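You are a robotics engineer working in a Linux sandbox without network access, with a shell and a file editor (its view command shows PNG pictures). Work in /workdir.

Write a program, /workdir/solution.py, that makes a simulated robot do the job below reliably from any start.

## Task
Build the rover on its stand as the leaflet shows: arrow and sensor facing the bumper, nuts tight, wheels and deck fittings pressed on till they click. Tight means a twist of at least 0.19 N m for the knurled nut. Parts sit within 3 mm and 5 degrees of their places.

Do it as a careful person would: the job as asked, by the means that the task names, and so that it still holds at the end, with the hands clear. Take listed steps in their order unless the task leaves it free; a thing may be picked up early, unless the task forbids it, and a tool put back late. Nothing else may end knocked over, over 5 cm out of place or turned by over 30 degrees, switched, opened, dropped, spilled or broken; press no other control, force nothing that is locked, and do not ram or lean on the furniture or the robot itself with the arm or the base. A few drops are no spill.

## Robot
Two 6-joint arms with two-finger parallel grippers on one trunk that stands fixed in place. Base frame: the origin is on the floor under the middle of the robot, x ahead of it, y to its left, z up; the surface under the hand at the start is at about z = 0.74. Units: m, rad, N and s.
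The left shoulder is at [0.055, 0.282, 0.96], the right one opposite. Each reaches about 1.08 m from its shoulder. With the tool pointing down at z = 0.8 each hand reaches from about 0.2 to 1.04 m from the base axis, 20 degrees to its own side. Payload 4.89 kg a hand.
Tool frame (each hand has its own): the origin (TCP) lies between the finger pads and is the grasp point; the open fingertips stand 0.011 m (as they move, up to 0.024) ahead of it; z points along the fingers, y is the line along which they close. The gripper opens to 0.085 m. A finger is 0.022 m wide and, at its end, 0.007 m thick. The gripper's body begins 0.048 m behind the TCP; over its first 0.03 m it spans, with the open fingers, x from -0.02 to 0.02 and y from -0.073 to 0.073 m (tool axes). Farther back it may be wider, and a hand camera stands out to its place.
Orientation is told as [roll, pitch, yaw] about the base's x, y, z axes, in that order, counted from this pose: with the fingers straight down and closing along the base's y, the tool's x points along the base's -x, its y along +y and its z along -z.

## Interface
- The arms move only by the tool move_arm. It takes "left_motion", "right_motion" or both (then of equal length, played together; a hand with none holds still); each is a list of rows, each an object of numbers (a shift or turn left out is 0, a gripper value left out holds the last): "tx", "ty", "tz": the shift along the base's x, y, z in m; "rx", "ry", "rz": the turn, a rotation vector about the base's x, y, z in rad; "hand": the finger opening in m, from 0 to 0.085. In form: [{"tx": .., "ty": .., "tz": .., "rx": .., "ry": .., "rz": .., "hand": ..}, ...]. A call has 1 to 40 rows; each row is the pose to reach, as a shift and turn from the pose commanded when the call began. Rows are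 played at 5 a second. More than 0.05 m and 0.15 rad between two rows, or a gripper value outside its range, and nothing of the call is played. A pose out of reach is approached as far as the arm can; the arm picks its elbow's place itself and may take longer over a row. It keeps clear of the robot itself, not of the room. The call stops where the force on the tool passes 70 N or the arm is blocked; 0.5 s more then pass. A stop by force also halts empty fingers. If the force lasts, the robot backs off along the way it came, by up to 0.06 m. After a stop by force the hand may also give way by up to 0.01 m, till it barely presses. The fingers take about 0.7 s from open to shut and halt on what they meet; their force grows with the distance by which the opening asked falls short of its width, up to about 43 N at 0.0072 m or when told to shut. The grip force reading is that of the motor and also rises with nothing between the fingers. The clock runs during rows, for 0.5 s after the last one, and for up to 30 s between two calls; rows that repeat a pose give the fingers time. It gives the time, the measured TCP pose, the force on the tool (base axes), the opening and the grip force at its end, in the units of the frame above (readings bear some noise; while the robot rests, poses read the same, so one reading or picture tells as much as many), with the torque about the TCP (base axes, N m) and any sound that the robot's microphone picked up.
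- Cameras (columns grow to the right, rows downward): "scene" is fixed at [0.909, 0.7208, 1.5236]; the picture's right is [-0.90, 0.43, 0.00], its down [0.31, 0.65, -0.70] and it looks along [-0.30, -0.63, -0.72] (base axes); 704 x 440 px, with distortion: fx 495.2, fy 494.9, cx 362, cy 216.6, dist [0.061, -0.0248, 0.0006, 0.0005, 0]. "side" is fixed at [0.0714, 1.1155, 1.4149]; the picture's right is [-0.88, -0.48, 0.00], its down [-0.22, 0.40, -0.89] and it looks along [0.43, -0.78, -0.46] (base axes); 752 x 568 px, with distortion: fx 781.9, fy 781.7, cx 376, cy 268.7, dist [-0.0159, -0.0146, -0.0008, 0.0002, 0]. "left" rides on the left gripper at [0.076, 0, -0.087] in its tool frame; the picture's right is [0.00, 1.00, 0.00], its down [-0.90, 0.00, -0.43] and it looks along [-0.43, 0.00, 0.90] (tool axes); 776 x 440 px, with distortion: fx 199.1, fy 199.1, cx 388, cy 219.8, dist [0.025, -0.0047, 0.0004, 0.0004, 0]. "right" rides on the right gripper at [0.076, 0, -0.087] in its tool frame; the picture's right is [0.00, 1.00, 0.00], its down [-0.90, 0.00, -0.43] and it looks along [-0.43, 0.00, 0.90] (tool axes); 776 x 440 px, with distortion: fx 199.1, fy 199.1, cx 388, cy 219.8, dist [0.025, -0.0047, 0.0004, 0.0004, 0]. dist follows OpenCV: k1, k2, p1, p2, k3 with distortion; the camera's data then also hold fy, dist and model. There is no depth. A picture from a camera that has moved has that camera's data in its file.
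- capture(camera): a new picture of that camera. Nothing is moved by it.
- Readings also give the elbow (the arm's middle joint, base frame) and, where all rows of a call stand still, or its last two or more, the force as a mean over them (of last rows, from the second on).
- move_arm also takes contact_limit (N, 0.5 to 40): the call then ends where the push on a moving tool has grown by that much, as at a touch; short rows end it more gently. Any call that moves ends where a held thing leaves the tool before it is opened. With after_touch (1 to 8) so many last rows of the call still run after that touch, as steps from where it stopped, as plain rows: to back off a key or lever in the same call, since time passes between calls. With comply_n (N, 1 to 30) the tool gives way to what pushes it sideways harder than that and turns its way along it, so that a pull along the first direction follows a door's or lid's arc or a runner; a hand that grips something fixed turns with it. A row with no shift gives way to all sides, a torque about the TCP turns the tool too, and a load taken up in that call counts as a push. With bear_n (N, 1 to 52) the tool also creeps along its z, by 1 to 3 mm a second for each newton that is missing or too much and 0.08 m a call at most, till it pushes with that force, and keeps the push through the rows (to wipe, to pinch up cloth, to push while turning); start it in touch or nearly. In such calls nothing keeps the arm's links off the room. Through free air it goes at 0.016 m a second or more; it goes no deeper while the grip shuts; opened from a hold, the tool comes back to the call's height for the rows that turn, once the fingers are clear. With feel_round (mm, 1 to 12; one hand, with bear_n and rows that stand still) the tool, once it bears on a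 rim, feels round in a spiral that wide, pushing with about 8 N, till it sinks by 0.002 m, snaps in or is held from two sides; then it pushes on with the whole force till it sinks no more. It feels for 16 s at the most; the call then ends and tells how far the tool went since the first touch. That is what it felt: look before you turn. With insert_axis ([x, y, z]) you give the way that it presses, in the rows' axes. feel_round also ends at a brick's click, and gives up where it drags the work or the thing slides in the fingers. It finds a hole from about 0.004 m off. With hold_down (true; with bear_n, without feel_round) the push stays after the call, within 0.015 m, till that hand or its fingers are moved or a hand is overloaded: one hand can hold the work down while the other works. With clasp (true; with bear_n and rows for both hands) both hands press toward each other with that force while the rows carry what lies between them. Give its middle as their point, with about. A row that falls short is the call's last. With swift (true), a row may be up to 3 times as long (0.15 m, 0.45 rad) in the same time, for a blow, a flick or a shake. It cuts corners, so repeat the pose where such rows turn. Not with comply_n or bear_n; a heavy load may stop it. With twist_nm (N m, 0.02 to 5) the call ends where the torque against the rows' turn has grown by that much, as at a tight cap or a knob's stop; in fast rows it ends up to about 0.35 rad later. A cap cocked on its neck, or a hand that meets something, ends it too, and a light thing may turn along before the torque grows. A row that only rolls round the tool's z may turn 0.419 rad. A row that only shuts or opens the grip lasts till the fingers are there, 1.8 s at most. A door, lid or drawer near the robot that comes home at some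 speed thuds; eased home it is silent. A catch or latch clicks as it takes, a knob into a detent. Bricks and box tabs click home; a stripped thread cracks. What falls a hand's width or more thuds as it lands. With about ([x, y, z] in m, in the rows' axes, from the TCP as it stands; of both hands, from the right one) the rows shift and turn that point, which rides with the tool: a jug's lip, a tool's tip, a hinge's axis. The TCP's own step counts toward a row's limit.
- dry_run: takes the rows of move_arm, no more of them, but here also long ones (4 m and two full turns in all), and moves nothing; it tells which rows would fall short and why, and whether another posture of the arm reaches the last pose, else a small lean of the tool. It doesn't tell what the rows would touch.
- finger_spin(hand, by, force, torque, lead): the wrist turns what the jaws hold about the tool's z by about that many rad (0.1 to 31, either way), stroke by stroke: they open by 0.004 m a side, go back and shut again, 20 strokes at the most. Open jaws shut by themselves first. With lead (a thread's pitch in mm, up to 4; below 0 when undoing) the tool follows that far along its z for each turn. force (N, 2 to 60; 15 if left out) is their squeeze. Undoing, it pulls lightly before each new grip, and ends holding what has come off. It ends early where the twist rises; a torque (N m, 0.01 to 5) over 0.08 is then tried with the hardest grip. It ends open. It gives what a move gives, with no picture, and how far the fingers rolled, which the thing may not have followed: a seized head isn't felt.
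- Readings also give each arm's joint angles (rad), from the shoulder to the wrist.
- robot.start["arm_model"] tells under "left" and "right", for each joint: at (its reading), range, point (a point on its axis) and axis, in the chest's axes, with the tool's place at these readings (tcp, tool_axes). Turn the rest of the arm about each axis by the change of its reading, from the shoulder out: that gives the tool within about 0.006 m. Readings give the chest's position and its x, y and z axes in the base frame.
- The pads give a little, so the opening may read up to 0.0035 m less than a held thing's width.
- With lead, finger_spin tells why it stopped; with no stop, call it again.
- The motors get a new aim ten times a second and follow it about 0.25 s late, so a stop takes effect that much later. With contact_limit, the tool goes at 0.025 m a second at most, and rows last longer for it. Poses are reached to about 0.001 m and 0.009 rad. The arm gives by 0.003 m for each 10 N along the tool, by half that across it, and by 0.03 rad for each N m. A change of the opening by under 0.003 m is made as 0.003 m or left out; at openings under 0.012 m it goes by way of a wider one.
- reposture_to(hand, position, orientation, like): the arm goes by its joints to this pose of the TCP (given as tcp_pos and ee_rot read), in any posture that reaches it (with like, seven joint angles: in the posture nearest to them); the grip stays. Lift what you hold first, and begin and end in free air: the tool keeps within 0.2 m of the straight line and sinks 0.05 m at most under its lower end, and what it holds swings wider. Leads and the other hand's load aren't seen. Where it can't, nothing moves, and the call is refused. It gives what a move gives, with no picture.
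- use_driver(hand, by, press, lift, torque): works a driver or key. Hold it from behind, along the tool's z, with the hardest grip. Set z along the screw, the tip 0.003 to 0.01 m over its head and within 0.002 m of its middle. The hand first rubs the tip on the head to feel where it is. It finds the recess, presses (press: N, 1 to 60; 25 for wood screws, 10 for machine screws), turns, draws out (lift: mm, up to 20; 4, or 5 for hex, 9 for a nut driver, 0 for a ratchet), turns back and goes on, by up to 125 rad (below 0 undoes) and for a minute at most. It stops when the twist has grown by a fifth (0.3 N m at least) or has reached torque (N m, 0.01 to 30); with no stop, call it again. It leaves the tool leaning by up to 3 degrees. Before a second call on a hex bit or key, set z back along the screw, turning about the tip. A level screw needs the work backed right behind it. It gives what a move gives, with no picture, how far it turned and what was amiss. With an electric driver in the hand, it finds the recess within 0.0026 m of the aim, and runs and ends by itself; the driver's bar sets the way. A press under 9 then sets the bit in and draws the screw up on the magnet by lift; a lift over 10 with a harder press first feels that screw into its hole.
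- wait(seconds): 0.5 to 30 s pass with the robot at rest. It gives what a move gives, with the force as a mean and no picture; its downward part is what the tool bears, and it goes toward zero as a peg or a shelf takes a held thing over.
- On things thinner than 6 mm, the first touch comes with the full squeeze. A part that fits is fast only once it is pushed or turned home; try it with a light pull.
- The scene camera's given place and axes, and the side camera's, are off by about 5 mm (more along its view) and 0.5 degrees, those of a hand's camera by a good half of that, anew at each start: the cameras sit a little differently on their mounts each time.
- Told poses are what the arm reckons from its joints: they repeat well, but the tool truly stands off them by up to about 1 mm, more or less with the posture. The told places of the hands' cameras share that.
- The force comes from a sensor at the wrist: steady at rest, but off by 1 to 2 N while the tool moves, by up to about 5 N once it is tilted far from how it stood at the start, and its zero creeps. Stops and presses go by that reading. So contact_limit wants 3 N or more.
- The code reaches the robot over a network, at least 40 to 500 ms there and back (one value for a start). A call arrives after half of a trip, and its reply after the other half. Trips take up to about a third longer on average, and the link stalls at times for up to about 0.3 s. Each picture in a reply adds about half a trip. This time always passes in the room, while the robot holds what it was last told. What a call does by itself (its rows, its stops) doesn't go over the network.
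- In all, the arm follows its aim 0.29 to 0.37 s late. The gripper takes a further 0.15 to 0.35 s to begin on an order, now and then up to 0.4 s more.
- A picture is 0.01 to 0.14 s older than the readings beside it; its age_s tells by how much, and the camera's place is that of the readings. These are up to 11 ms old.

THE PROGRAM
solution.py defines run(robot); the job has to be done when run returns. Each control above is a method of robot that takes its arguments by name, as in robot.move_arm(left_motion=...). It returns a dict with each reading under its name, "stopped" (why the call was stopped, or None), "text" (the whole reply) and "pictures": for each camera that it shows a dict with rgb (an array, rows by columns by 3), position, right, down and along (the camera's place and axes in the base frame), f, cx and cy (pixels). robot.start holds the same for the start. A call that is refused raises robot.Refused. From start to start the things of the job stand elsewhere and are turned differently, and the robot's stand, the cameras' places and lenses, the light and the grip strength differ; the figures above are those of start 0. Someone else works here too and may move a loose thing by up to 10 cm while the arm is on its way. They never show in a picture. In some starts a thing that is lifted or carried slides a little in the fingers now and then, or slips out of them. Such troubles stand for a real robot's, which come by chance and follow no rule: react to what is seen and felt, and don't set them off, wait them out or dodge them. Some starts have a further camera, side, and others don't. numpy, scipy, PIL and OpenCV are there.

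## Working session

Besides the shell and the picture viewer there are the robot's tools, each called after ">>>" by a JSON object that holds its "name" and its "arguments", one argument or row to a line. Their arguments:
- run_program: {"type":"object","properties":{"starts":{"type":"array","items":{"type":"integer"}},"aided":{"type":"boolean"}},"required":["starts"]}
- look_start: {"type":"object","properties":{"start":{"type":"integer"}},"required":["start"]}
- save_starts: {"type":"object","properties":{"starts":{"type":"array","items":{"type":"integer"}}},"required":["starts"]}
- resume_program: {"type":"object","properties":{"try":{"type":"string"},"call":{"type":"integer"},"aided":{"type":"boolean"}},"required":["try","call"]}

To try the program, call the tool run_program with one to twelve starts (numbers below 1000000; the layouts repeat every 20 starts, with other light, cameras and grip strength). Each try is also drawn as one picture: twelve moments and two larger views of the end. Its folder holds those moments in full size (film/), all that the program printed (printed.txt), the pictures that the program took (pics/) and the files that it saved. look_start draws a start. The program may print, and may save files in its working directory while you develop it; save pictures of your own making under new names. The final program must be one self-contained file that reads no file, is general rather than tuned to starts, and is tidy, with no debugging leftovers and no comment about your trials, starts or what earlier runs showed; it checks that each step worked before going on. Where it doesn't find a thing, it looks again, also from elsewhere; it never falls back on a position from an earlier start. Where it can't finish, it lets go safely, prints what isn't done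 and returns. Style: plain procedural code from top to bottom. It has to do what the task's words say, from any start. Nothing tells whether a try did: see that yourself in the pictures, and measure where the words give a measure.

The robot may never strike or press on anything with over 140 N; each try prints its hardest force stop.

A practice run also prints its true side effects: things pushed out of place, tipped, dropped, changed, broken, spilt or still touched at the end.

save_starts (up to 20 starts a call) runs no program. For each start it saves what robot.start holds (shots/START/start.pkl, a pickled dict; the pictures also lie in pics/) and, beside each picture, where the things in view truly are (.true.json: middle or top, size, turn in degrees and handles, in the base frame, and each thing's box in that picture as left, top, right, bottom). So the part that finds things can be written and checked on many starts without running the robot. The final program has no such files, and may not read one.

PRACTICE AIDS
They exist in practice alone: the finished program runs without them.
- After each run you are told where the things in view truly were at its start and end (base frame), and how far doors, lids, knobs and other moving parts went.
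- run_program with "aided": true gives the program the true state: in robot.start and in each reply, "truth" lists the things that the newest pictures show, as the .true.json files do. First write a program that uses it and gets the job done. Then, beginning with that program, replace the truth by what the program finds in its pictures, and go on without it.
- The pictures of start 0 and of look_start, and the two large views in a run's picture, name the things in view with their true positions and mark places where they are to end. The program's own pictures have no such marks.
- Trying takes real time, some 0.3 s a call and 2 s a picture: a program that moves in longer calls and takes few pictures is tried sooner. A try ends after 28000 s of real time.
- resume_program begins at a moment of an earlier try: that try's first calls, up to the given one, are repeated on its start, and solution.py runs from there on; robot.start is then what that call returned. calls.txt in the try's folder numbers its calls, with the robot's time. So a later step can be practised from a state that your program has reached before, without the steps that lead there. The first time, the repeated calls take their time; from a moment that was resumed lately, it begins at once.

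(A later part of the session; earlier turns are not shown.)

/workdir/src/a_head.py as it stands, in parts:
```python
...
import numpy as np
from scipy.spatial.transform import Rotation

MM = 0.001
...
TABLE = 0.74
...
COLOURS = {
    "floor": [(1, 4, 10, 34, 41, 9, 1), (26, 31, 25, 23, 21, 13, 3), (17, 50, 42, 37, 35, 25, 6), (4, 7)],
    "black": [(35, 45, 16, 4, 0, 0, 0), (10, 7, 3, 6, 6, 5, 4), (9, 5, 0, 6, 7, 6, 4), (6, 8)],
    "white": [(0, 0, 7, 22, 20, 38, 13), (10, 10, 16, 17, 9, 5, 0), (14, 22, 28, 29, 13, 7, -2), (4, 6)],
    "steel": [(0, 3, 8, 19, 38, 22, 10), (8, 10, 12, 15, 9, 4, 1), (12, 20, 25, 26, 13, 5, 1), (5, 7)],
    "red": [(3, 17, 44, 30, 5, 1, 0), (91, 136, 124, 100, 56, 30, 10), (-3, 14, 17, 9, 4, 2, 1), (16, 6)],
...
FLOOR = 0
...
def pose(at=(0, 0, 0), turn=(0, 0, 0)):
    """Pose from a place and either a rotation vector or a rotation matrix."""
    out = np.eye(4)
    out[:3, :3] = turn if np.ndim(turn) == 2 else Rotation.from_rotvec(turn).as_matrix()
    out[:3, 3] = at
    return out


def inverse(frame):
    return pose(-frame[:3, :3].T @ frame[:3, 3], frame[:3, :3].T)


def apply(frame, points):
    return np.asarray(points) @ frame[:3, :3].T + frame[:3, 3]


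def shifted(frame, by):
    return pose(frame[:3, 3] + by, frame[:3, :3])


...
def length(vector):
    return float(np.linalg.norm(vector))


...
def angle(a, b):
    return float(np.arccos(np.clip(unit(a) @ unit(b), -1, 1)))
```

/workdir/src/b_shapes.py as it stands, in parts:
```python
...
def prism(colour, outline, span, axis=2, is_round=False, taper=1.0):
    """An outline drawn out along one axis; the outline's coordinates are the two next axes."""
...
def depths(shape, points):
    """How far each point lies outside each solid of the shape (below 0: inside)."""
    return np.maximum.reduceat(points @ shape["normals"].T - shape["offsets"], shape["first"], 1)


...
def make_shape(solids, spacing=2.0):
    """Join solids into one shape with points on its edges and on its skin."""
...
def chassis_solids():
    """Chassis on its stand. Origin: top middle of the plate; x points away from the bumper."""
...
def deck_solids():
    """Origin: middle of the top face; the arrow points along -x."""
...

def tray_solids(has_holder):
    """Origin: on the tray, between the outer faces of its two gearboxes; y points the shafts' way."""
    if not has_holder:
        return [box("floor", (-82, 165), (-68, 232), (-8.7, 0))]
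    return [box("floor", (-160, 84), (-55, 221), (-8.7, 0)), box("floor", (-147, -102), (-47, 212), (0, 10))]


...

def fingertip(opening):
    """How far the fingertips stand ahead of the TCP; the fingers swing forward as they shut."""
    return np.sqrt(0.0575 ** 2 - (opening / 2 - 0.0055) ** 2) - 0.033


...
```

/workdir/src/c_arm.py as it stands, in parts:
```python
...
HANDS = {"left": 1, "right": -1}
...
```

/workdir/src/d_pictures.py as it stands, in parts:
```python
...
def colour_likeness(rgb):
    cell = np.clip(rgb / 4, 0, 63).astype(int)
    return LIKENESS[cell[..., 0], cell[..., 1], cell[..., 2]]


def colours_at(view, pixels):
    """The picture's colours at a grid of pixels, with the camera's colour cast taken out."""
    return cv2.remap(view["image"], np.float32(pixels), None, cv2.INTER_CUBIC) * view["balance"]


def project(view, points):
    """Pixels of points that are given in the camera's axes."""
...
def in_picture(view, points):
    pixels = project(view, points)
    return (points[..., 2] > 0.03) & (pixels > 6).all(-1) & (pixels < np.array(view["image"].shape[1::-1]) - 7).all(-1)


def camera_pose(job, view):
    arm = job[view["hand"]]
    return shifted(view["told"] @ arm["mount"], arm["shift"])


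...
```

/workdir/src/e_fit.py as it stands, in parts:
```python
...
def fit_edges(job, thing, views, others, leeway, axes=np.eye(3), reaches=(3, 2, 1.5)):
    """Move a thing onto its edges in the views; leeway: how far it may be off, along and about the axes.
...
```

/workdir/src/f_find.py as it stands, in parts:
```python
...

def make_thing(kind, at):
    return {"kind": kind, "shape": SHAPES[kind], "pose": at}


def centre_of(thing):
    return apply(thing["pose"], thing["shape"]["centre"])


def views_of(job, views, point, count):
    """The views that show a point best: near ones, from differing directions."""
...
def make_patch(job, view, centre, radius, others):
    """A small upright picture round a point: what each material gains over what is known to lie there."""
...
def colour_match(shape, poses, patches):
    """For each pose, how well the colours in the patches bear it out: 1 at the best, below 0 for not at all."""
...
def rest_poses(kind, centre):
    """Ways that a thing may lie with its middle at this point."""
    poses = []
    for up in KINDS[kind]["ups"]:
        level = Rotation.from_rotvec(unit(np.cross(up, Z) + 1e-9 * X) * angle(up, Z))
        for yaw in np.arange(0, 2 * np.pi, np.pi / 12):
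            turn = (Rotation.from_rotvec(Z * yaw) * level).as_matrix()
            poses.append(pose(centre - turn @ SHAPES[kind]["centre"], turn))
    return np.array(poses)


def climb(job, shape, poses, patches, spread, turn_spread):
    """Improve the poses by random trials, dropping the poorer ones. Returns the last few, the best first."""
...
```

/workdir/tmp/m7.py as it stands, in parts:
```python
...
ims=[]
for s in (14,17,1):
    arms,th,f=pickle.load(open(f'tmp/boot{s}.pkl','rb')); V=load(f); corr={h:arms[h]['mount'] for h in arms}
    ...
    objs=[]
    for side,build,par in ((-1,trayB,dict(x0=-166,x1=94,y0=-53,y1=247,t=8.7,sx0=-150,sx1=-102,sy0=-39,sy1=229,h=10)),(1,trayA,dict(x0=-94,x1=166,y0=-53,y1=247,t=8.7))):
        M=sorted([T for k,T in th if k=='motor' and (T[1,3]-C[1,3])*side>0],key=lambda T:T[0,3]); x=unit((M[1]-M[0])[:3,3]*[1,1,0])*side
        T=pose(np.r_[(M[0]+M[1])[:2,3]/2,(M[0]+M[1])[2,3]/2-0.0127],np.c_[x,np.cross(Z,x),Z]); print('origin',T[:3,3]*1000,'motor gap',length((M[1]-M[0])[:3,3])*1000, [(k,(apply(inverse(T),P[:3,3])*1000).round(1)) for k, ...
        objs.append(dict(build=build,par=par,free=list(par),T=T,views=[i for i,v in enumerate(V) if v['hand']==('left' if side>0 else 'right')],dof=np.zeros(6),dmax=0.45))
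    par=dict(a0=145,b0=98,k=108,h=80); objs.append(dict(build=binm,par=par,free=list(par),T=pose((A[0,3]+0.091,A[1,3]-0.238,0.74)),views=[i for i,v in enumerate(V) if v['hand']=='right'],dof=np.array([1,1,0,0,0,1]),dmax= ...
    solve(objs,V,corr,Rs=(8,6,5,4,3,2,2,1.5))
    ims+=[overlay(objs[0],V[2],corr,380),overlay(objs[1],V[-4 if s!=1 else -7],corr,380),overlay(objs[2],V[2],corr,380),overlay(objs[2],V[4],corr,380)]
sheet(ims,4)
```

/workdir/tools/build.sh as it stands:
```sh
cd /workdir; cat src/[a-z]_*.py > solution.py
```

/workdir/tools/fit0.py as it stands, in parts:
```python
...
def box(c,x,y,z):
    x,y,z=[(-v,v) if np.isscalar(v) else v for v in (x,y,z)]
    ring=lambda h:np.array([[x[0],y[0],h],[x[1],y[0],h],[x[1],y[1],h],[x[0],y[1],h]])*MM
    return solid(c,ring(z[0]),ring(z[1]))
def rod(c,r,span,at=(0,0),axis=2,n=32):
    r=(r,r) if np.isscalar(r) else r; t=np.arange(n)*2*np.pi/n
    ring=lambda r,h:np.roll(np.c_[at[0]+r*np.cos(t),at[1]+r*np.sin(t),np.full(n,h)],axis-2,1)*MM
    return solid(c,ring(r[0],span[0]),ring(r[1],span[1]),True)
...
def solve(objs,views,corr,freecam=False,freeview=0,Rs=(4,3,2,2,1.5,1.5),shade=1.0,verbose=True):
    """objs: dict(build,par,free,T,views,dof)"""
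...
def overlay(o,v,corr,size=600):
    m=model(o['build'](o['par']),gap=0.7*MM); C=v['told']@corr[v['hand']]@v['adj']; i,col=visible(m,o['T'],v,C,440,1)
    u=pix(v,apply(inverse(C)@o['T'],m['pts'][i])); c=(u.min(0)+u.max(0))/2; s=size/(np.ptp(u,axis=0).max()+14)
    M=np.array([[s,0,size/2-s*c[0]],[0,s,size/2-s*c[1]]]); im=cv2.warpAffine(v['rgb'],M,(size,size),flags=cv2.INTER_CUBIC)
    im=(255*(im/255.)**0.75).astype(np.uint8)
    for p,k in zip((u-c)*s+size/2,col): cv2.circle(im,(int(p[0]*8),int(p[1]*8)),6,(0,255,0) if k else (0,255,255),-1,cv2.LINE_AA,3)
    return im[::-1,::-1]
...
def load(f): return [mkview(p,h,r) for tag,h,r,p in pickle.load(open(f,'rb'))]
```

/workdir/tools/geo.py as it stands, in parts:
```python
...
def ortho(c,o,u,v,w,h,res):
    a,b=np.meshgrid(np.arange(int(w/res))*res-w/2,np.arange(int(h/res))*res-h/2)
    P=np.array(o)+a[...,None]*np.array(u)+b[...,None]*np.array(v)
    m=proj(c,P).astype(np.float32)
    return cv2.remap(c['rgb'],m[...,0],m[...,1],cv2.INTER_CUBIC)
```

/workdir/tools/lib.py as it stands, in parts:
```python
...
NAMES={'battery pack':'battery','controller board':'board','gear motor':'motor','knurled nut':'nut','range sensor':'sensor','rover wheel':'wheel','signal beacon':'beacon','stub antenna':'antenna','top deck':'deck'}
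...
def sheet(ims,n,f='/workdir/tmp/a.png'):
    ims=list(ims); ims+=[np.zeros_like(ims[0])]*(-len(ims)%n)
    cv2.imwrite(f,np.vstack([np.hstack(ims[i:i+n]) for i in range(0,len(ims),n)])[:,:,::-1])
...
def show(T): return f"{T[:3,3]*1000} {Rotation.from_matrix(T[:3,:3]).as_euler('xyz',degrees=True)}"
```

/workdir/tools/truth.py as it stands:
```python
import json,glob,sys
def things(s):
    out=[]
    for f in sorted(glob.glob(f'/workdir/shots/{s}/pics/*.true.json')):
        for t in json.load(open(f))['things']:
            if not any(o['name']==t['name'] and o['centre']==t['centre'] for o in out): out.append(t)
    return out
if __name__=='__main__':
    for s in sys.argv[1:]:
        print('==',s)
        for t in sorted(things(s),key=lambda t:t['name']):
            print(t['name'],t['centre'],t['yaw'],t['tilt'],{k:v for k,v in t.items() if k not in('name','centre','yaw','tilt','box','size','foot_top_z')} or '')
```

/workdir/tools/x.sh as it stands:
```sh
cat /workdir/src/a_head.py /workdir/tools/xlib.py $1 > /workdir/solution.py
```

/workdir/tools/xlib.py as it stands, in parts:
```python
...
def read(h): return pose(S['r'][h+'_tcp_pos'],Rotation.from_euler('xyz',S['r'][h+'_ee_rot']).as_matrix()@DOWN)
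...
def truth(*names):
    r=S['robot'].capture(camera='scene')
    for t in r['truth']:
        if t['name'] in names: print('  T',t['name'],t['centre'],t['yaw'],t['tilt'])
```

View /workdir/tmp/a.png

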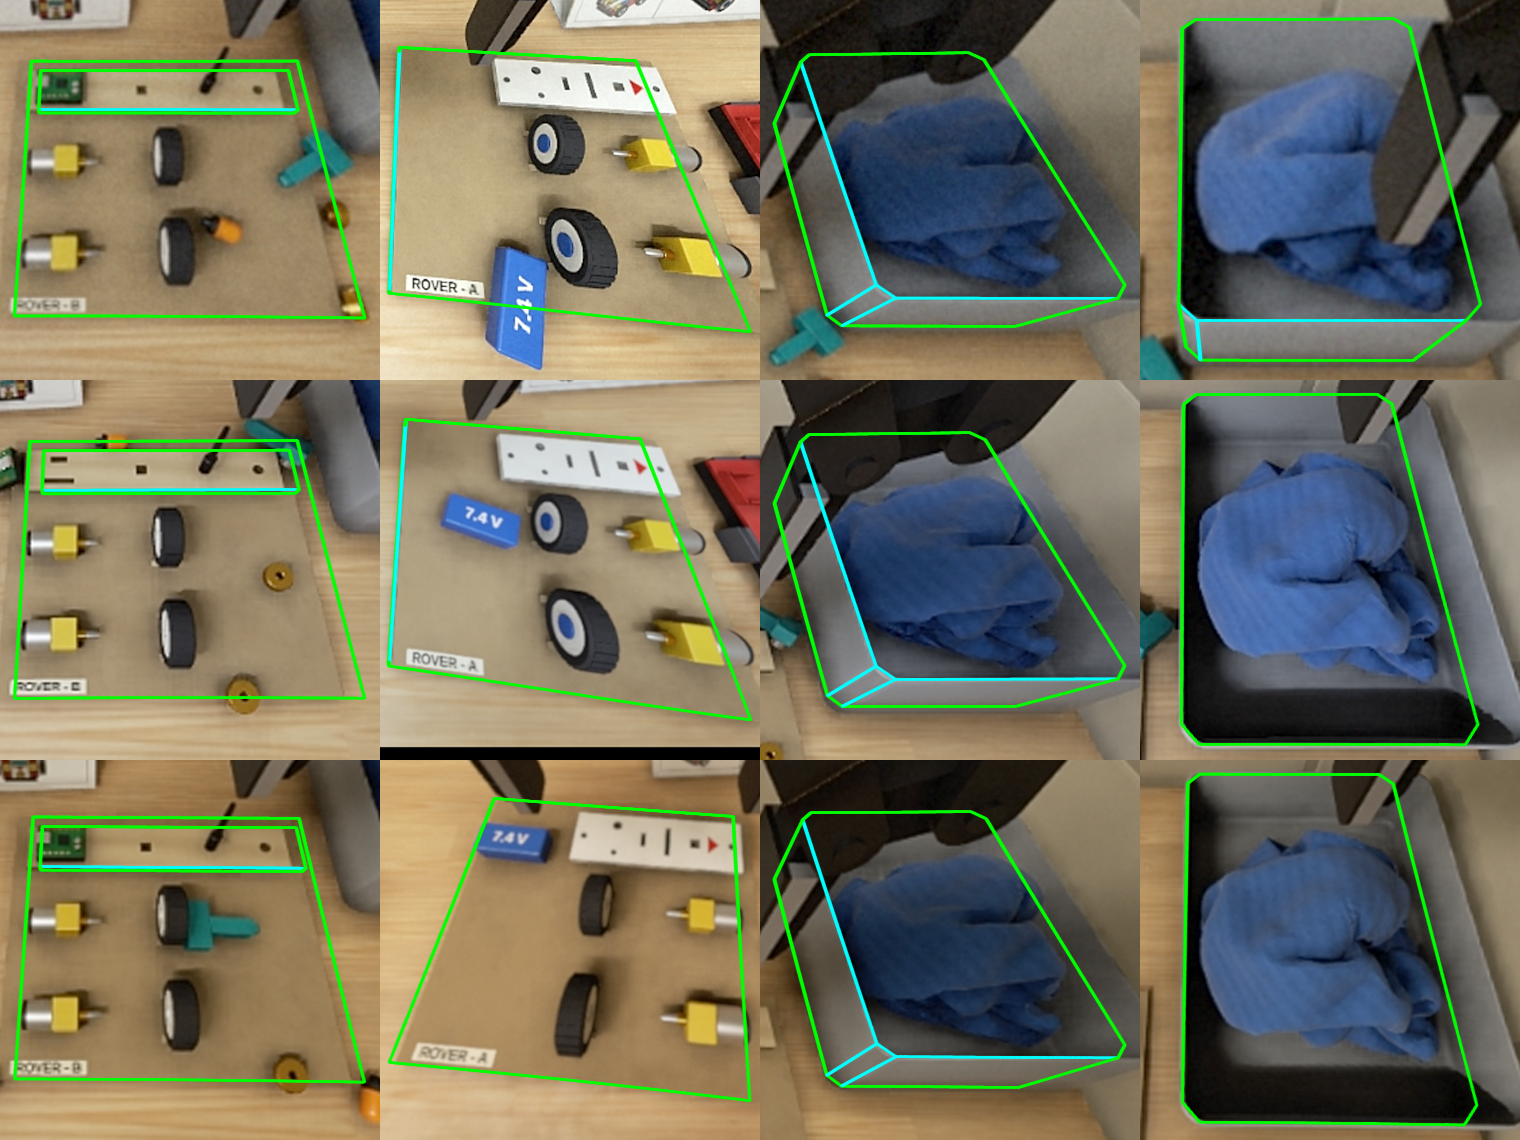

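```bash
cd /workdir; python3 - <<'E'
s=open('tmp/m7.py').read()
s=s.replace('y0=-53,y1=247','y0=-68,y1=232').replace('sy0=-39,sy1=229','sy0=-54,sy1=214').replace('a0=145,b0=98,k=108,h=80','a0=150,b0=120,k=104,h=84').replace('A[1,3]-0.238','A[1,3]-0.257')
s=s.replace("; print('origin'","; 0 and print('origin'").replace("for s in (14,17,1)","for s in (14,17)")
s=s.replace("    solve(objs","""    if s==14: par=dict(w=210,h=297); objs.append(dict(build=leaf,par=par,free=list(par),T=pose((0.871,0.0955,0.742),Rotation.from_euler('yz',[28,3.6],degrees=True).as_matrix()),views=list(range(9)),dmax=0.7))
    solve(objs""").replace("overlay(objs[2],V[4],corr,380)","overlay(objs[-1],V[7],corr,380)")
open('tmp/m7.py','w').write(s)
E
python3 tmp/m7.py
cat > tmp/m8.py <<'E'
exec(open('tools/fit0.py').read())
def nut(p): return [rod('brass',p['r'],(p['z'],7.5)),rod('brass',p['b'],(-p['z0'],p['z'])),rod('black',p['h'],(-p['z0']-.05,7.55))]
def sensor(p): return [box('teal',p['a'],p['a'],(0,p['z1'])),box('teal',(p['x0'],p['x1']),p['w'],(p['z1'],p['z2'])),box('teal',p['p'],p['p'],(-p['l'],0))]
def beacon(p): return [rod('black',p['p'],(-p['l'],0)),rod('black',p['b'],(0,p['z1'])),rod('orange',p['r'],(p['z1'],22.5)),rod('orange',(p['r'],7),(22.5,25.7)),rod('orange',(7,3),(25.7,p['t']))]
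def motor(p): return [box('yellow',p['a'],(-p['g'],0),p['c']),rod('steel',p['r'],(-p['e'],-p['g']),axis=1),rod('black',p['r2'],(-p['f'],-p['e']),axis=1),rod('brass',p['b'],(0,p['bl']),axis=1),rod('steel',p['s'],(p['bl'],p['sl']),axis=1)]
def wheel(p): return [rod('black',p['r'],(-p['w'],p['w']),axis=1,n=48),rod('white',p['h'],(-p['w2'],p['w2']),axis=1),rod('blue',p['c'],(p['w2'],p['cl']),axis=1)]
def battery(p): return [box('blue',p['a'],p['b'],p['c'])]
P={'nut':dict(r=12.3,z=-1.5,b=5.7,z0=7.5,h=3),'sensor':dict(a=7.7,z1=42.5,x0=-5.8,x1=8.7,w=22.6,z2=64.6,p=4.6,l=7.5),'beacon':dict(p=4.6,l=7,b=9.3,z1=5.4,r=9.1,t=28.3),'motor':dict(a=12.7,c=12.7,g=21,r=12.6,e=43.6,r2=12.4,f=47.5,b=4,bl=7,s=2.3,sl=18),'wheel':dict(r=27.7,w=8.6,h=19,w2=9,c=8.6,cl=10.3),'battery':dict(a=15.5,b=34.5,c=12.2)}
for s in (14,17,8,15):
    arms,th,f=pickle.load(open(f'tmp/boot{s}.pkl','rb')); V=load(f); corr={h:arms[h]['mount'] for h in arms}
    for v in V: v['told']=shifted(v['told'],arms[v['hand']]['shift'])
    Q={k:dict(p) for k,p in P.items()}
    objs=[dict(build=globals()[k],par=Q[k],free=list(Q[k]),T=T,views=[i for i,v in enumerate(V) if v['hand']==('left' if T[1,3]>th[0][1][1,3] else 'right')],dmax=0.28) for k,T in th if k in P]
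    solve(objs,V,corr,Rs=(2,2,1.5,1.5),verbose=False)
    for k in Q: print(s,k,{a:round(float(b),1) for a,b in Q[k].items()})
E
python3 tmp/m8.py | sort -k2,2 -s
```

```text
n 47757 w 0.43 rms 0.235 
trayB [662.19 -54.82 749.31] [  -0.      0.   -179.94] {'x0': -166.6, 'x1': 92.2, 'y0': -69.0, 'y1': 230.0, 't': 9.6, 'sx0': -149.6, 'sx1': -101.6, 'sy0': -54.7, 'sy1': 215.4, 'h': 8.1}
trayA [642.4  306.87 748.79] [-0.    0.   -4.39] {'x0': -92.3, 'x1': 166.8, 'y0': -69.6, 'y1': 229.5, 't': 0.2}
binm [ 879.84 -445.93  740.  ] [ 0.   -0.    0.06] {'a0': 157.0, 'b0': 123.2, 'k': 100.1, 'h': 84.6}
leaf [870.89  95.98 743.64] [-0.28 30.09  2.46] {'w': 210.0, 'h': 297.0}
n 45050 w 0.42 rms 0.232 
trayB [ 613.75 -205.04  747.35] [   0.      0.   -179.95] {'x0': -166.8, 'x1': 92.4, 'y0': -69.2, 'y1': 230.1, 't': 9.1, 'sx0': -149.3, 'sx1': -101.6, 'sy0': -54.4, 'sy1': 215.4, 'h': 8.7}
trayA [565.57 156.52 747.31] [-0.    0.   -6.34] {'x0': -92.0, 'x1': 167.1, 'y0': -69.9, 'y1': 229.3, 't': 0.4}
binm [ 833.4  -596.32  740.  ] [ 0.   -0.    0.03] {'a0': 156.2, 'b0': 121.1, 'k': 102.0, 'h': 83.1}
14 battery {'a': 15.4, 'b': 34.1, 'c': 11.6}
17 battery {'a': 15.4, 'b': 34.2, 'c': 11.2}
8 battery {'a': 15.3, 'b': 34.1, 'c': 11.9}
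15 battery {'a': 15.3, 'b': 34.3, 'c': 11.5}
14 beacon {'p': 4.6, 'l': 6.9, 'b': 9.3, 'z1': 5.2, 'r': 9.1, 't': 27.8}
17 beacon {'p': 4.3, 'l': 7.4, 'b': 9.5, 'z1': 5.1, 'r': 9.0, 't': 27.7}
8 beacon {'p': 4.3, 'l': 7.2, 'b': 9.2, 'z1': 5.3, 'r': 9.1, 't': 27.9}
15 beacon {'p': 4.3, 'l': 7.1, 'b': 9.2, 'z1': 5.1, 'r': 8.7, 't': 27.7}
14 motor {'a': 12.7, 'c': 12.5, 'g': 21.3, 'r': 12.7, 'e': 43.6, 'r2': 12.4, 'f': 47.5, 'b': 4.1, 'bl': 7.6, 's': 2.0, 'sl': 18.2}
17 motor {'a': 12.7, 'c': 12.6, 'g': 21.3, 'r': 12.6, 'e': 43.6, 'r2': 12.3, 'f': 47.4, 'b': 4.2, 'bl': 7.7, 's': 2.3, 'sl': 18.4}
8 motor {'a': 12.7, 'c': 12.5, 'g': 21.2, 'r': 12.6, 'e': 43.6, 'r2': 12.3, 'f': 47.4, 'b': 4.1, 'bl': 7.8, 's': 2.2, 'sl': 17.9}
15 motor {'a': 12.7, 'c': 12.5, 'g': 21.2, 'r': 12.6, 'e': 43.5, 'r2': 12.2, 'f': 47.5, 'b': 4.1, 'bl': 7.6, 's': 2.2, 'sl': 18.0}
14 nut {'r': 12.5, 'z': -1.8, 'b': 5.7, 'z0': 7.4, 'h': 3.3}
17 nut {'r': 12.4, 'z': -2.1, 'b': 5.7, 'z0': 7.5, 'h': 3.5}
8 nut {'r': 12.4, 'z': -1.8, 'b': 5.7, 'z0': 7.2, 'h': 3.2}
15 nut {'r': 12.4, 'z': -1.9, 'b': 5.7, 'z0': 7.5, 'h': 3.4}
14 sensor {'a': 7.8, 'z1': 42.3, 'x0': -5.6, 'x1': 7.6, 'w': 22.6, 'z2': 65.4, 'p': 4.6, 'l': 7.1}
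17 sensor {'a': 7.7, 'z1': 42.1, 'x0': -5.7, 'x1': 8.3, 'w': 22.6, 'z2': 65.1, 'p': 4.8, 'l': 7.1}
8 sensor {'a': 7.8, 'z1': 42.3, 'x0': -4.7, 'x1': 9.3, 'w': 22.4, 'z2': 64.8, 'p': 4.8, 'l': 6.9}
15 sensor {'a': 7.8, 'z1': 42.1, 'x0': -5.3, 'x1': 8.5, 'w': 22.4, 'z2': 64.7, 'p': 4.9, 'l': 7.5}
14 wheel {'r': 27.8, 'w': 8.3, 'h': 18.9, 'w2': 8.8, 'c': 8.8, 'cl': 10.1}
17 wheel {'r': 27.9, 'w': 8.3, 'h': 18.7, 'w2': 8.7, 'c': 8.9, 'cl': 9.9}
8 wheel {'r': 27.9, 'w': 8.2, 'h': 18.8, 'w2': 8.7, 'c': 8.9, 'cl': 10.0}
15 wheel {'r': 27.9, 'w': 8.3, 'h': 18.7, 'w2': 8.9, 'c': 8.9, 'cl': 10.0}
```

View /workdir/tmp/a.png

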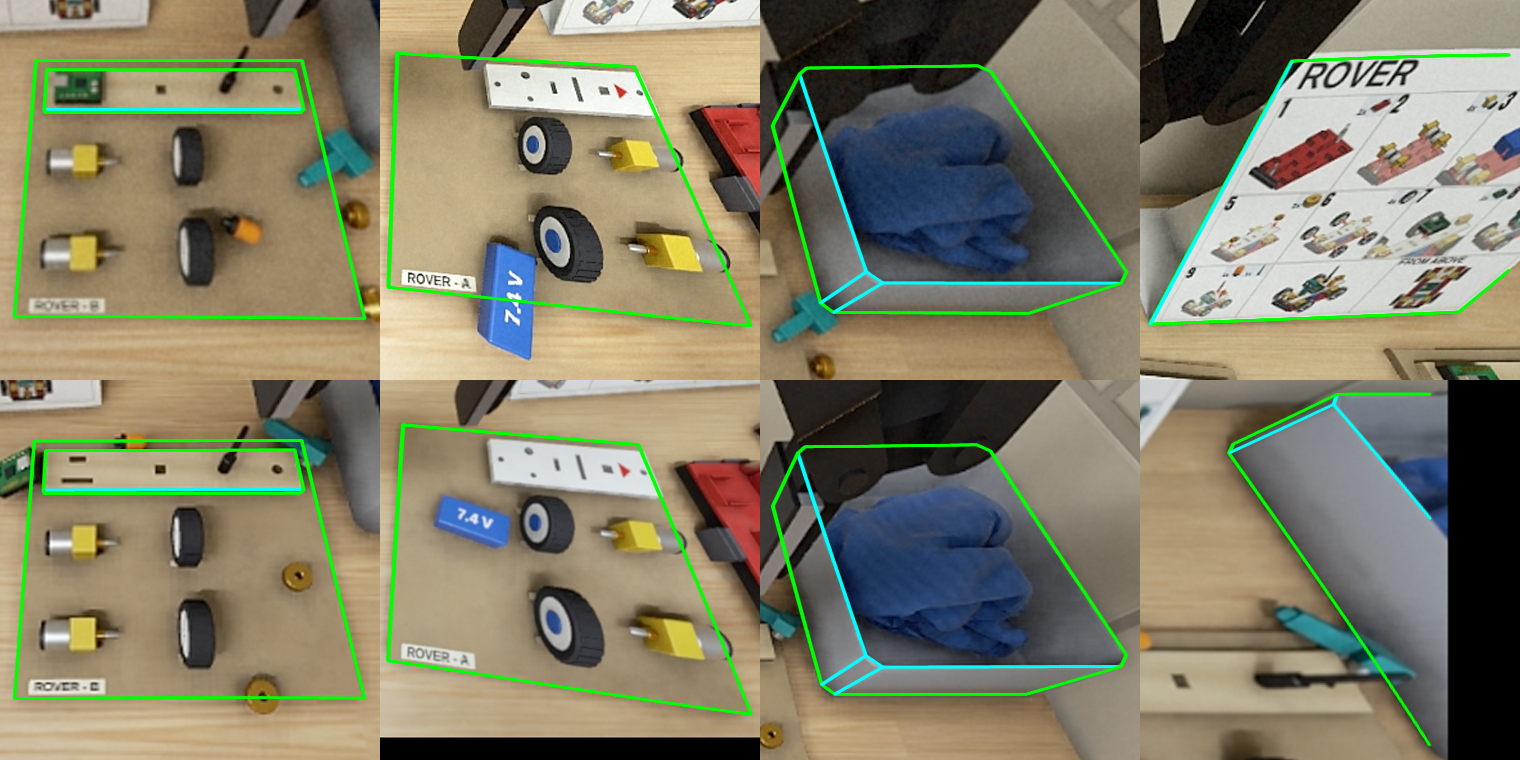

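```bash
cd /workdir; python3 - <<'E'
s=open('src/b_shapes.py').read()
a=s.index('def tray_solids'); b=s.index('def fingertip')
s=s[:a]+'''def bin_solids():
    """The bin beside the trays, with its cloth."""
    return [box("grey", 158, (side * 119, side * 124), (0, 85)) for side in (1, -1)] + [
        box("grey", (end * 153, end * 158), 124, (0, 85)) for end in (1, -1)] + [
        box("grey", 153, 119, (0, 3)), rod("blue", 90, (3, 62), (-5, 10), end_radius=70)]


SHAPES = {
    "chassis": make_shape(chassis_solids(), 3),
    "deck": make_shape(deck_solids()),
    "bin": make_shape(bin_solids(), 8),
    "leaflet": make_shape([prism("white", [(0, 0), (257, 148.5), (256.5, 149.4), (0, 1)], (-210, 210), axis=1)], 10),
    # Trays: the origin lies between the outer faces of the two gearboxes; y points the shafts' way.
    "left tray": make_shape([box("floor", (-92.5, 167), (-70, 230), (-8.7, 0))], 6),
    "right tray": make_shape([box("floor", (-167, 92.5), (-70, 230), (-8.7, 0)),
                              box("floor", (-149.5, -101.5), (-55, 215.5), (0, 9))], 6),
    # Motor and wheel: y is the axle, pointing away from the rover.
    "motor": make_shape([box("yellow", 12.65, (-21.2, 0), 12.65), rod("steel", 12.6, (-43.6, -21.2), axis=1),
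                         rod("black", 12.3, (-47.5, -43.6), axis=1), rod("brass", 4.1, (0, 7.6), axis=1),
                         rod("steel", 2.3, (7.6, 17), axis=1), rod("steel", 2.3, (17, 20), axis=1, end_radius=1)]),
    "wheel": make_shape([rod("black", 27.85, (-8.3, 8.3), axis=1), rod("white", 18.8, (-8.8, 8.8), axis=1),
                         rod("blue", 8.9, (8.8, 10), axis=1), rod("black", 2.7, (-8.85, -8), axis=1)], 3),
    "battery": make_shape([box("blue", 15.4, 34.3, 11.9)], 3),
    "nut": make_shape([rod("brass", 12.4, (-1.9, 7.5)), rod("brass", 5.7, (-7.5, -1.9)),
                       rod("black", 3.3, (-7.55, 7.55))], 1.5),
    # Deck fittings: the origin comes to lie on the deck's top, z points up.
    "board": make_shape([box("black", 18.1, 24.1, (0, 10)), box("green", 18.1, 24.1, (10, 11.6)),
                         box("steel", (-5.8, 6.2), (11.5, 24.8), (11.6, 17.6)),
                         box("black", (-5.9, 6.5), (-9, 3.4), (11.6, 12.6)),
                         rod("steel", 2.8, (11.6, 16.5), (-9.7, -16.8)), rod("steel", 2.8, (11.6, 16.5), (-2.6, -16.8)),
                         box("black", (11, 15), 7.5, (-7.2, 0)), box("black", (-15, -11), 15.5, (-7.2, 0))]),
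    "sensor": make_shape([box("teal", 7.75, 7.75, (0, 42.3)), box("teal", (-5.6, 8.4), 22.5, (42.3, 64.9)),
                          box("teal", 4.7, 4.7, (-7.2, 0))]
                         + [rod(colour, radius, span, (side * 12, 53.6), axis=0) for side in (1, -1)
                            for colour, radius, span in (("steel", 8, (-13.9, -5.6)), ("black", 6.3, (-14, -13)))]),
    "antenna": make_shape([rod("black", 6.3, (0, 24)), rod("black", 3.8, (24, 78.5), end_radius=2.6),
                           rod("black", 2.7, (-7.2, 0))]),
    "beacon": make_shape([rod("black", 4.4, (-7.2, 0)), rod("black", 9.3, (0, 5.2)), rod("orange", 9.05, (5.2, 22.5)),
                          rod("orange", 9.05, (22.5, 25.7), end_radius=7),
                          rod("orange", 7, (25.7, 27.8), end_radius=3)], 1.5),
}


'''+s[b:]
open('src/b_shapes.py','w').write(s)
s=open('src/a_head.py').read()
s=s.replace('''    "white": [''','''    "grey": [(8, 12, 25, 33, 20, 2, 0), (8, 7, 7, 6, 4, 3, 2), (8, 7, 7, 5, 2, 1, 0), (6, 10)],
    "white": [''')
open('src/a_head.py','w').write(s)
s=open('src/f_find.py').read()
s=s.replace('''def make_thing(''','''# What to look for: the telling colour, the width of its patch, the heights to look at, and the sides that may be up.
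ANY_SIDE = [Z, -Z, X, -X, Y, -Y]
LOOKS = {
    "chassis": ("red", 0.1, (0.025,), [Z]),
    "leaflet": ("white", 0.15, (0.13,), [Z]),
    "bin": ("blue", 0.15, (0.05,), [Z]),
    "deck": ("white", 0.05, (0.02,), [Z]),
    "motor": ("yellow", 0.02, (0.022,), [Z, Y]),
    "wheel": ("black", 0.03, (0.015, 0.04), [Z, Y, -Y]),
    "battery": ("blue", 0.03, (0.025,), [Z, X]),
    "sensor": ("teal", 0.02, (0.02, 0.06), ANY_SIDE),
    "board": ("green", 0.03, (0.022,), ANY_SIDE),
    "beacon": ("orange", 0.016, (0.016,), [Z, X, X + Z]),
    "nut": ("brass", 0.02, (0.016,), [Z, -Z, X, X + Z]),
    "antenna": ("black", 0.008, (0.012, 0.04), [Z, X]),
}
STANDING = ("chassis", "leaflet", "bin")


def make_thing(''',1).replace('KINDS[kind]["ups"]','LOOKS[kind][3]')
s=s.rstrip()+'''


def colour_map(job, views, colour, grid):
    """For each point of a grid, the share of the views that show this colour there."""
    total, count = np.zeros(grid.shape[:2]), np.full(grid.shape[:2], 1.0)
    for view in views:
        points = apply(inverse(camera_pose(job, view)), grid)
        weight = (in_picture(view, points) & (points[..., 1] < 0.07 * points[..., 2])) / (points ** 2).sum(-1)
        likeness = colour_likeness(colours_at(view, project(view, points)))
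        own = likeness[..., list(COLOURS).index(colour)]
        total += weight * np.clip((own - likeness[..., FLOOR]) / 3, 0, 1) * np.exp(own / 2)
        count += weight
    return total / count


def level_grid(middle, half, height, pitch):
    x, y = np.meshgrid(np.arange(-half[0], half[0], pitch), np.arange(-half[1], half[1], pitch), indexing="ij")
    return np.stack([middle[0] + x, middle[1] + y, np.full(x.shape, TABLE + height)], -1)


def likely_spots(job, kind, views, others, middle, half):
    """Points in an area where a patch of the kind's colour and size lies, the likeliest first."""
    colour, width, heights, _ = LOOKS[kind]
    pitch, spots = max(3 * MM, width / 10), []
    for height in heights:
        grid = level_grid(middle, half, height, pitch)
        share = colour_map(job, views, colour, grid)
        merit = gaussian_filter(share, 0.3 * width / pitch) - gaussian_filter(share, width / pitch)
        peaks = (merit == maximum_filter(merit, int(1.5 * width / pitch))) & (merit > 0.03)
        points, merit = grid[peaks], merit[peaks]
        for other in others:
            if other["kind"] in LOOKS and len(points):
                gap = depths(other["shape"], apply(inverse(other["pose"]), points)).min(1)
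                points, merit = points[gap > 2 * MM], merit[gap > 2 * MM]
        spots += zip(merit, points)
    return [point for _, point in sorted(spots, key=lambda spot: -spot[0])]


def match_at(job, kind, point, views, others):
    """The best fit of a kind of thing near a point, with its "match" to the views: about 1 for a good one."""
    shape, standing = SHAPES[kind], kind in STANDING
    views = views_of(job, views, point, 5)
    others = [other for other in others if length(centre_of(other) - point) < other["shape"]["radius"] + 0.2]
    patches = [make_patch(job, view, point, 1.4 * shape["radius"] + 0.012, others) for view in views]
    stride = 2.5 * MM + 0.08 * shape["radius"]
    if standing:
        point = np.r_[point[:2], TABLE + shape["centre"][2] - shape["corners"][:, 2].min()]
    tip = 0 if standing else 0.05 if kind == "deck" else 0.25
    poses = climb(job, shape, rest_poses(kind, point), patches, [stride, stride, 0 if standing else stride], [tip, tip, 0.2])
    leeway = [0.01, 0.01, 0.002, 0.004, 0.004, 0.2] if standing else [0.005] * 3 + [0.3] * 3
    fits = []
    for start, colours in zip(poses[:3], colour_match(shape, poses, patches)):
        thing = dict(make_thing(kind, start), match=colours / 2)
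        if colours > 0.15:
            thing["pose"], outline = fit_edges(job, thing, views, others, leeway, reaches=(6, 4, 3, 2)[not standing:])
            thing["match"] = outline + colour_match(shape, thing["pose"][None], patches)[0] / 2
            thing["outline"] = outline
        fits.append(thing)
    return max(fits, key=lambda fit: fit["match"])


def find(job, kind, views, others, middle, half, count=1):
    """Up to count things of a kind in an area, besides the others that are known."""
    fits = [match_at(job, kind, spot, views, others)
            for spot in likely_spots(job, kind, views, others, middle, half)[:count + 5]]
    job.setdefault("trace", []).append((kind, [(f["match"], f.get("outline", 0), centre_of(f)) for f in fits]))
    found = []
    for fit in sorted(fits, key=lambda fit: -fit["match"]):
        if fit["match"] > 0.45 and all(length(centre_of(fit) - centre_of(other)) > 0.02 for other in found):
            found.append(fit)
    return found[:count]


'''
open('src/f_find.py','w').write(s)
s=open('src/a_head.py').read()
s=s.replace('from scipy.spatial','from scipy.ndimage import gaussian_filter, maximum_filter\nfrom scipy.spatial')
open('src/a_head.py','w').write(s)
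E
cat > tmp/find1.py <<'E'
exec(open('/workdir/tools/lib.py').read())
COUNT={'motor':4,'wheel':4,'nut':2}
for s in map(int,sys.argv[1:]):
    arms,th,f=pickle.load(open(f'tmp/boot{s}.pkl','rb')); job,V=load(f); t0=time.time()
    TR=[(NAMES[t['name']],np.array(t['centre']),t) for t in truth.things(s)]
    H=[v for v in V if v['tag'] in('start','high')]; things=[]
    for k in STANDING: things+=find(job,k,H,things,(0.75,0),(0.4,0.7))
    for h in HANDS: job[h].update(mount=arms[h]['mount'],shift=arms[h]['shift'])
    W=[v for v in V if v['tag'] in('start','high','chassis','mid')]; C=things[0]['pose'][:3,3]
    print('==',s,'|'.join(show(t['pose']) for t in things),f'{time.time()-t0:.0f}s')
    for k in list(LOOKS)[3:]: things+=find(job,k,W,things,C,(0.32,0.58),COUNT.get(k,1))
    o=''
    for k,fits in job['trace']:
        good=[f for f in fits if any(k==kk and length(c-f[2])<0.008 for kk,c,_ in TR) or (k in STANDING and f[0]==max(g[0] for g in fits))]; bad=[f for f in fits if not any(f is g for g in good)]
        o+=f" {k}:{min([f[0] for f in good]+[9]):.2f}/{max([f[0] for f in bad]+[0]):.2f}"
    print(o,f'{time.time()-t0:.0f}s')
    for k,c,t in TR:
        m=min([x for x in things if x['kind']==k],key=lambda x:length(centre_of(x)-c),default=None)
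        tilt=m and np.degrees(angle(m['pose'][:3,2] if k not in('motor','wheel') else m['pose'][:3,1],Z))
        if m is None or length(centre_of(m)-c)>0.004 or abs(tilt-t['tilt'])>5: print('  BAD',k,c,t['tilt'],m and ((centre_of(m)-c)*1000,round(tilt),m['match']))
E
export OMP_NUM_THREADS=1 OPENBLAS_NUM_THREADS=1; (python3 tmp/find1.py 12 13 14 17 > tmp/o1.txt) & python3 tmp/find1.py 1 8 9 15 4 > tmp/o2.txt; wait; cat tmp/o1.txt tmp/o2.txt
```

```text
== 12 [650.52  35.88 757.94] [-0.99 -0.06  0.1 ]|[868.12  93.2  742.2 ] [ 0.09  0.38 -2.63]|[ 881.87 -553.78  738.  ] [  0.12   0.35 179.67] 12s
 chassis:0.96/0.48 leaflet:1.04/0.94 bin:0.57/0.22 deck:1.55/0.67 motor:1.01/0.04 wheel:1.02/0.05 battery:1.15/0.40 sensor:0.95/0.49 board:0.99/0.03 beacon:1.06/0.26 nut:0.96/0.05 antenna:0.07/0.66 34s
  BAD antenna [ 0.79 -0.29  0.79] 0 (array([-232.65,  331.54,  -14.82]), 88, np.float64(0.6610807967967849))
  BAD beacon [ 0.65 -0.38  0.76] 92 (array([-0.26, -1.48, -0.71]), 86, np.float64(1.0575087462822161))
== 13 [748.23  92.22 766.61] [ 0.16  0.1  -0.14]|[360.35 429.33 739.89] [  0.    -0.   179.69]|[ 978.4  -493.07  737.48] [  0.03  -0.14 179.79] 6s
 chassis:1.09/0.49 leaflet:0.69/0.60 bin:0.60/0.00 deck:1.56/0.69 motor:1.00/0.03 wheel:1.15/0.05 battery:1.26/0.51 sensor:0.69/0.50 board:0.89/0.02 beacon:1.03/0.00 nut:1.19/0.00 antenna:0.88/0.19 25s
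== 14 [649.05 138.5  763.92] [-0.37  0.25 -0.2 ]|[ 572.56 -577.15  739.71] [ -0.    0.  -89.9]|[ 880.36 -446.84  737.47] [ -0.12  -0.03 179.83] 5s
 chassis:0.94/0.49 leaflet:0.72/0.41 bin:0.62/0.00 deck:1.35/0.64 motor:1.07/0.20 wheel:1.15/0.05 battery:1.28/0.48 sensor:1.18/0.49 board:1.10/0.01 beacon:1.07/0.29 nut:1.09/0.00 antenna:9.00/0.14 26s
  BAD antenna [ 0.79 -0.19  0.79] 0 None
== 17 [602.67 -12.49 765.01] [-0.07 -0.13  0.09]|[577.98 716.06 739.07] [ 0.02  0.02 89.94]|[ 835.59 -597.2   734.71] [  -0.04    0.09 -179.89] 7s
 chassis:1.01/0.41 leaflet:0.97/0.78 bin:0.67/0.00 deck:1.34/0.74 motor:1.03/0.06 wheel:1.09/0.00 battery:1.25/0.45 sensor:0.78/0.60 board:1.04/0.02 beacon:9.00/0.89 nut:1.15/0.00 antenna:0.99/0.06 29s
  BAD nut [ 0.52 -0.34  0.76] 0 (array([ 2.36, -0.93, -0.32]), 32, np.float64(1.1470705710574727))
  BAD beacon [ 0.77 -0.24  0.76] 92 (array([ 3.42, -7.58, -4.16]), 41, np.float64(0.8933463054014589))
== 1 [599.32  -7.05 764.5 ] [ 0.07  0.05 -0.13]|[810.36  -8.91 741.99] [-0.05  0.11  2.36]|[ 826.96 -594.1   735.78] [ -0.18  -0.02 179.84] 9s
 chassis:0.98/0.42 leaflet:1.02/0.95 bin:0.68/0.49 deck:1.35/0.06 motor:1.01/0.02 wheel:0.99/0.05 battery:1.36/0.51 sensor:1.14/0.61 board:1.07/0.10 beacon:1.19/0.04 nut:1.14/0.17 antenna:0.04/0.59 28s
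  BAD nut [ 0.52 -0.38  0.76] 0 (array([-1.76,  0.72, -1.62]), 7, np.float64(1.2468707752814794))
  BAD nut [ 0.52 -0.13  0.75] 15 (array([-0.91,  2.73,  3.1 ]), 164, np.float64(1.1433258762137077))
  BAD antenna [ 0.74 -0.34  0.79] 0 (array([ 93.4 , 402.35, -23.63]), 105, np.float64(0.5916941286837162))
== 8 [599.6   89.49 768.  ] [0.18 0.04 0.04]|[815.54 109.43 743.68] [ 0.07 -0.1  -2.66]|[ 827.89 -496.19  741.58] [   0.4    -0.18 -179.66] 8s
 chassis:1.07/0.46 leaflet:0.92/0.73 bin:0.63/0.00 deck:1.07/0.48 motor:1.04/0.03 wheel:1.13/0.01 battery:1.27/0.44 sensor:1.19/0.46 board:1.07/0.04 beacon:1.22/0.24 nut:0.86/0.04 antenna:0.89/0.61 28s
== 9 [751.91 -59.13 768.58] [0.08 0.05 0.15]|[573.08 670.97 739.77] [-0.    0.   89.84]|[ 975.4  -645.    739.36] [ 0.08  0.03 -0.  ] 5s
 chassis:0.87/0.48 leaflet:0.74/0.19 bin:0.60/0.07 deck:0.97/0.67 motor:0.98/0.04 wheel:1.08/0.02 battery:1.35/0.00 sensor:0.97/0.00 board:0.99/0.04 beacon:1.22/0.00 nut:0.94/0.00 antenna:0.05/0.04 24s
  BAD nut [ 0.67 -0.49  0.75] 16 (array([-0.68, -0.24,  4.56]), 165, np.float64(1.077850995092827))
  BAD nut [ 0.87 -0.48  0.76] 0 (array([-0.81,  1.02,  0.44]), 7, np.float64(0.9419323794423294))
  BAD antenna [ 0.89 -0.39  0.79] 0 None
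== 15 [703.46  86.47 760.16] [-0.32  0.12 -0.44]|[310.77 185.72 739.88] [ -0.     0.   179.69]|[ 927.73 -501.66  736.68] [  0.6    0.13 179.99] 8s
 chassis:0.96/0.43 leaflet:0.56/0.39 bin:0.58/0.00 deck:1.28/0.65 motor:1.01/0.02 wheel:1.15/0.04 battery:1.28/0.39 sensor:1.17/0.46 board:1.02/0.01 beacon:1.21/0.07 nut:1.18/0.00 antenna:0.97/0.70 31s
== 4 [654.52  -7.99 765.66] [0.64 0.11 0.08]|[626.23 714.95 740.53] [-0.03 -0.02 90.09]|[ 879.06 -597.34  741.32] [  0.52   0.13 179.65] 6s
 chassis:0.94/0.42 leaflet:0.96/0.96 bin:0.67/0.02 deck:1.11/0.72 motor:0.93/0.07 wheel:1.05/0.05 battery:1.21/0.38 sensor:1.10/0.50 board:1.07/0.03 beacon:1.18/0.00 nut:1.19/0.06 antenna:0.03/0.01 27s
  BAD antenna [ 0.79 -0.33  0.79] 0 None
```

```bash
cd /workdir
grep -h -i -E "twist|roll|spin|stopp" runs/00[67]_start6/printed.txt | cut -c1-420 | head -12; python3 - <<'E'
exec(open('/workdir/tools/lib.py').read())
S=pickle.load(open('shots/0/start.pkl','rb')); m=S['arm_model']['right']
for i in range(len(m['at'])): print(np.array(m['point'][i])-m['tcp'],m['axis'][i],m['at'][i],m['range'][i])
import geo
ims=[geo.ortho(pickle.load(open(f'shots/{s}/start.pkl','rb'))['pictures'][c],(A-0.138-0.2,Y_+0.33,0.74),(0,-1,0),(-1,0,0),1.0,0.6,0.002) for s,c,A,Y_ in ((0,'scene',0.788,-0.24),(9,'scene',0.888,-0.39),(0,'side',0.788,-0.24))]
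sheet(ims,3)
E
sed -n 1,60p tmp/x5.py | cut -c1-260
```

```text
{'contact_limit': 4} t 178.5 at [572.13 138.68 831.51] [-0.17 -0.62  6.21 -1.99  5.   -3.99] F [0.9, 0.3, 0.6] M [-0.06, 0.12, 0.04] w 0.0231 34.0 | stopped in row 14 (right hand): the force on the tool changed by as much as was asked; the commanded pose now lies on the row's line, as far along as the tool got
spin t 207.2 at [572.09 138.31 830.63]  F [0.7, -0.5, 0.1] M [0.07, 0.11, 0.02] w 0.0351 0.1 | fingers rolled: 6.283 strokes: 4
dict_keys(['stopped', 'text', 't', 'left_tcp_pos', 'left_ee_rot', 'left_force', 'left_mean force', 'left_wrist_torque', 'left_opening', 'left_grip_force', 'left_joint angles', 'left_elbow', 'right_tcp_pos', 'right_ee_rot', 'right_force', 'right_mean force', 'right_wrist_torque', 'right_opening', 'right_grip_force', 'right_joint angles', 'right_elbow', 'chest position', 'chest axes', 'fingers rolled', 'strokes', 'trut
spin t 236.0 at [572.29 138.31 829.83]  F [0.7, 0.3, 0.1] M [-0.03, 0.11, 0.02] w 0.0351 0.0 | fingers rolled: 6.283 strokes: 4
spin t 265.2 at [572.29 139.01 829.13]  F [0.6, -0.4, 0.1] M [0.06, 0.1, 0.01] w 0.0351 0.0 | fingers rolled: 6.283 strokes: 4
spin t 328.7 at [571.99 138.51 825.73]  F [0.8, -0.4, 0.1] M [0.08, 0.14, 0.02] w 0.0351 0.1 | fingers rolled: 17.628 strokes: 7
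spin t 352.2 at [572.39 138.71 825.03]  F [0.6, -0.3, 0.0] M [0.04, 0.09, 0.01] w 0.0351 0.0 | fingers rolled: 1.449 strokes: 3 stopped: the twist at the wrist rose to the torque asked for
{'contact_limit': 4} t 390.8 at [728.19 139.47 830.57] [-0.11  0.17  5.27  0.    0.   -4.  ] F [0.7, 0.4, 0.6] M [0.08, 0.16, 0.02] w 0.0228 33.4 | stopped in row 12 (right hand): the force on the tool changed by as much as was asked; the commanded pose now lies on the row's line, as far along as the tool got
spin t 452.8 at [727.59 138.57 827.37]  F [0.7, -0.3, -0.3] M [0.06, 0.11, 0.0] w 0.0351 0.1 | fingers rolled: 17.802 strokes: 7
spin t 513.5 at [728.09 138.47 825.57]  F [0.4, -0.3, -0.5] M [0.05, 0.07, 0.03] w 0.0351 0.1 | fingers rolled: 15.708 strokes: 6
spin t 548.9 at [727.29 138.77 824.47]  F [0.0, -0.5, -0.5] M [0.06, 0.01, 0.02] w 0.0351 0.1 | fingers rolled: 4.677 strokes: 4 stopped: the twist at the wrist rose to the torque asked for
[-0.48 -0.25 -0.07] [0.0, 0.0, 1.0] 0.23876 [-2.96706, 2.96706]
[-0.51 -0.12 -0.07] [-0.2366, 0.9716, 0.0] 0.10891 [-1.65806, 1.95477]
[-0.51 -0.12 -0.07] [0.0, 0.0, 0.0] 0.0 [0.0, 0.0]
[-0.43 -0.24  0.35] [-0.2366, 0.9716, 0.0] 1.75283 [0.03491, 2.86234]
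[-0.07 -0.15  0.24] [0.2366, -0.9716, 0.0] 1.86227 [-1.15192, 4.76475]
[-0.1  -0.02  0.24] [-0.9716, -0.2366, -0.0005] 1.5708 [-2.96706, 2.96706]
[-0.    0.    0.14] [0.0005, 0.0001, -1.0] 0.23824 [-3.05433, 3.05433]
def both(TL,TR,row=0.045,dry=False,**kw):
    D={h:step_between(S[h],T) for h,T in(('left',TL),('right',TR))}
    n=max(int(max(length(d[:3])/row,length(d[3:])/0.14))+1 for d in D.values())
    m={h+'_motion':[dict(zip(['tx','ty','tz','rx','ry','rz'],map(float,d*(i+1)/n))) for i in range(n)] for h,d in D.items()}
    if dry: r=S['robot'].dry_run(**m); print(r); return
    S['r']=S['robot'].move_arm(**m,**kw); S['left'],S['right']=TL,TR
def run(robot):
    init(robot); C=np.array([649.5,139.3,765]); off=np.array([0.8,-0.7,-1.2])
    go('right',up(S['right'],80)); go('right',top((500,-300,1000)))
    for k,x in enumerate((-53.5,53.5)):
        P={}
        for h,s,c,y in (('left',1,((588.4,387.9,776.9),(673.9,397,776.9))[k],6),('right',-1,((619.4,-140.3,775.7),(706,-140.5,775.6))[k],0)):
            G=top(np.array(c)+[0,0,-8+tip(56)],y-90*s); go(h,up(G,120),0.075); go(h,up(G,20)); cap(h); go(h,G); grip(h,0); go(h,up(G,80)); cap(h,'wheel')
            P[h]=top(C+(off if s<0 else 0)+[x,s*69.5,13.3-8+tip(56)],-90*s)
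            go(h,shifted(P[h],(0,s*0.025,0.08))); go(h,shifted(P[h],(0,s*0.02,0))); cap(h,'wheel')
            go(h,shifted(P[h],(0,s*0.003,0)),row=0.002); say(h,'on',S[h])
        for d in range(1,-9,-1):
            both(shifted(P['left'],(0,d*MM,0)),shifted(P['right'],(0,-d*MM,0))); r=S['r']
            print(d,[(np.array(r[h+'_tcp_pos'])*1000,r[h+'_force']) for h in P],[l for l in r['text'].split('\n') if not l.startswith(('t:','left','right','chest'))])
            if abs(r['left_force'][1])>38: break
        truth('rover wheel','top deck'); cap('left','wheel')
        both(shifted(P['left'],(0,0.004,0)),shifted(P['right'],(0,-0.004,0))); say('left','pull'); say('right','pull')
        both(shifted(P['left'],(0,0.0,0)),shifted(P['right'],(0,-0.0,0)))
        for h,s in (('left',1),('right',-1)): grip(h,0.07)
        both(shifted(P['left'],(0,0.0,0.1)),shifted(P['right'],(0,-0.0,0.1)))
        both(shifted(P['left'],(0,0.1,0.12)),shifted(P['right'],(0,-0.1,0.12)))
    save()
```

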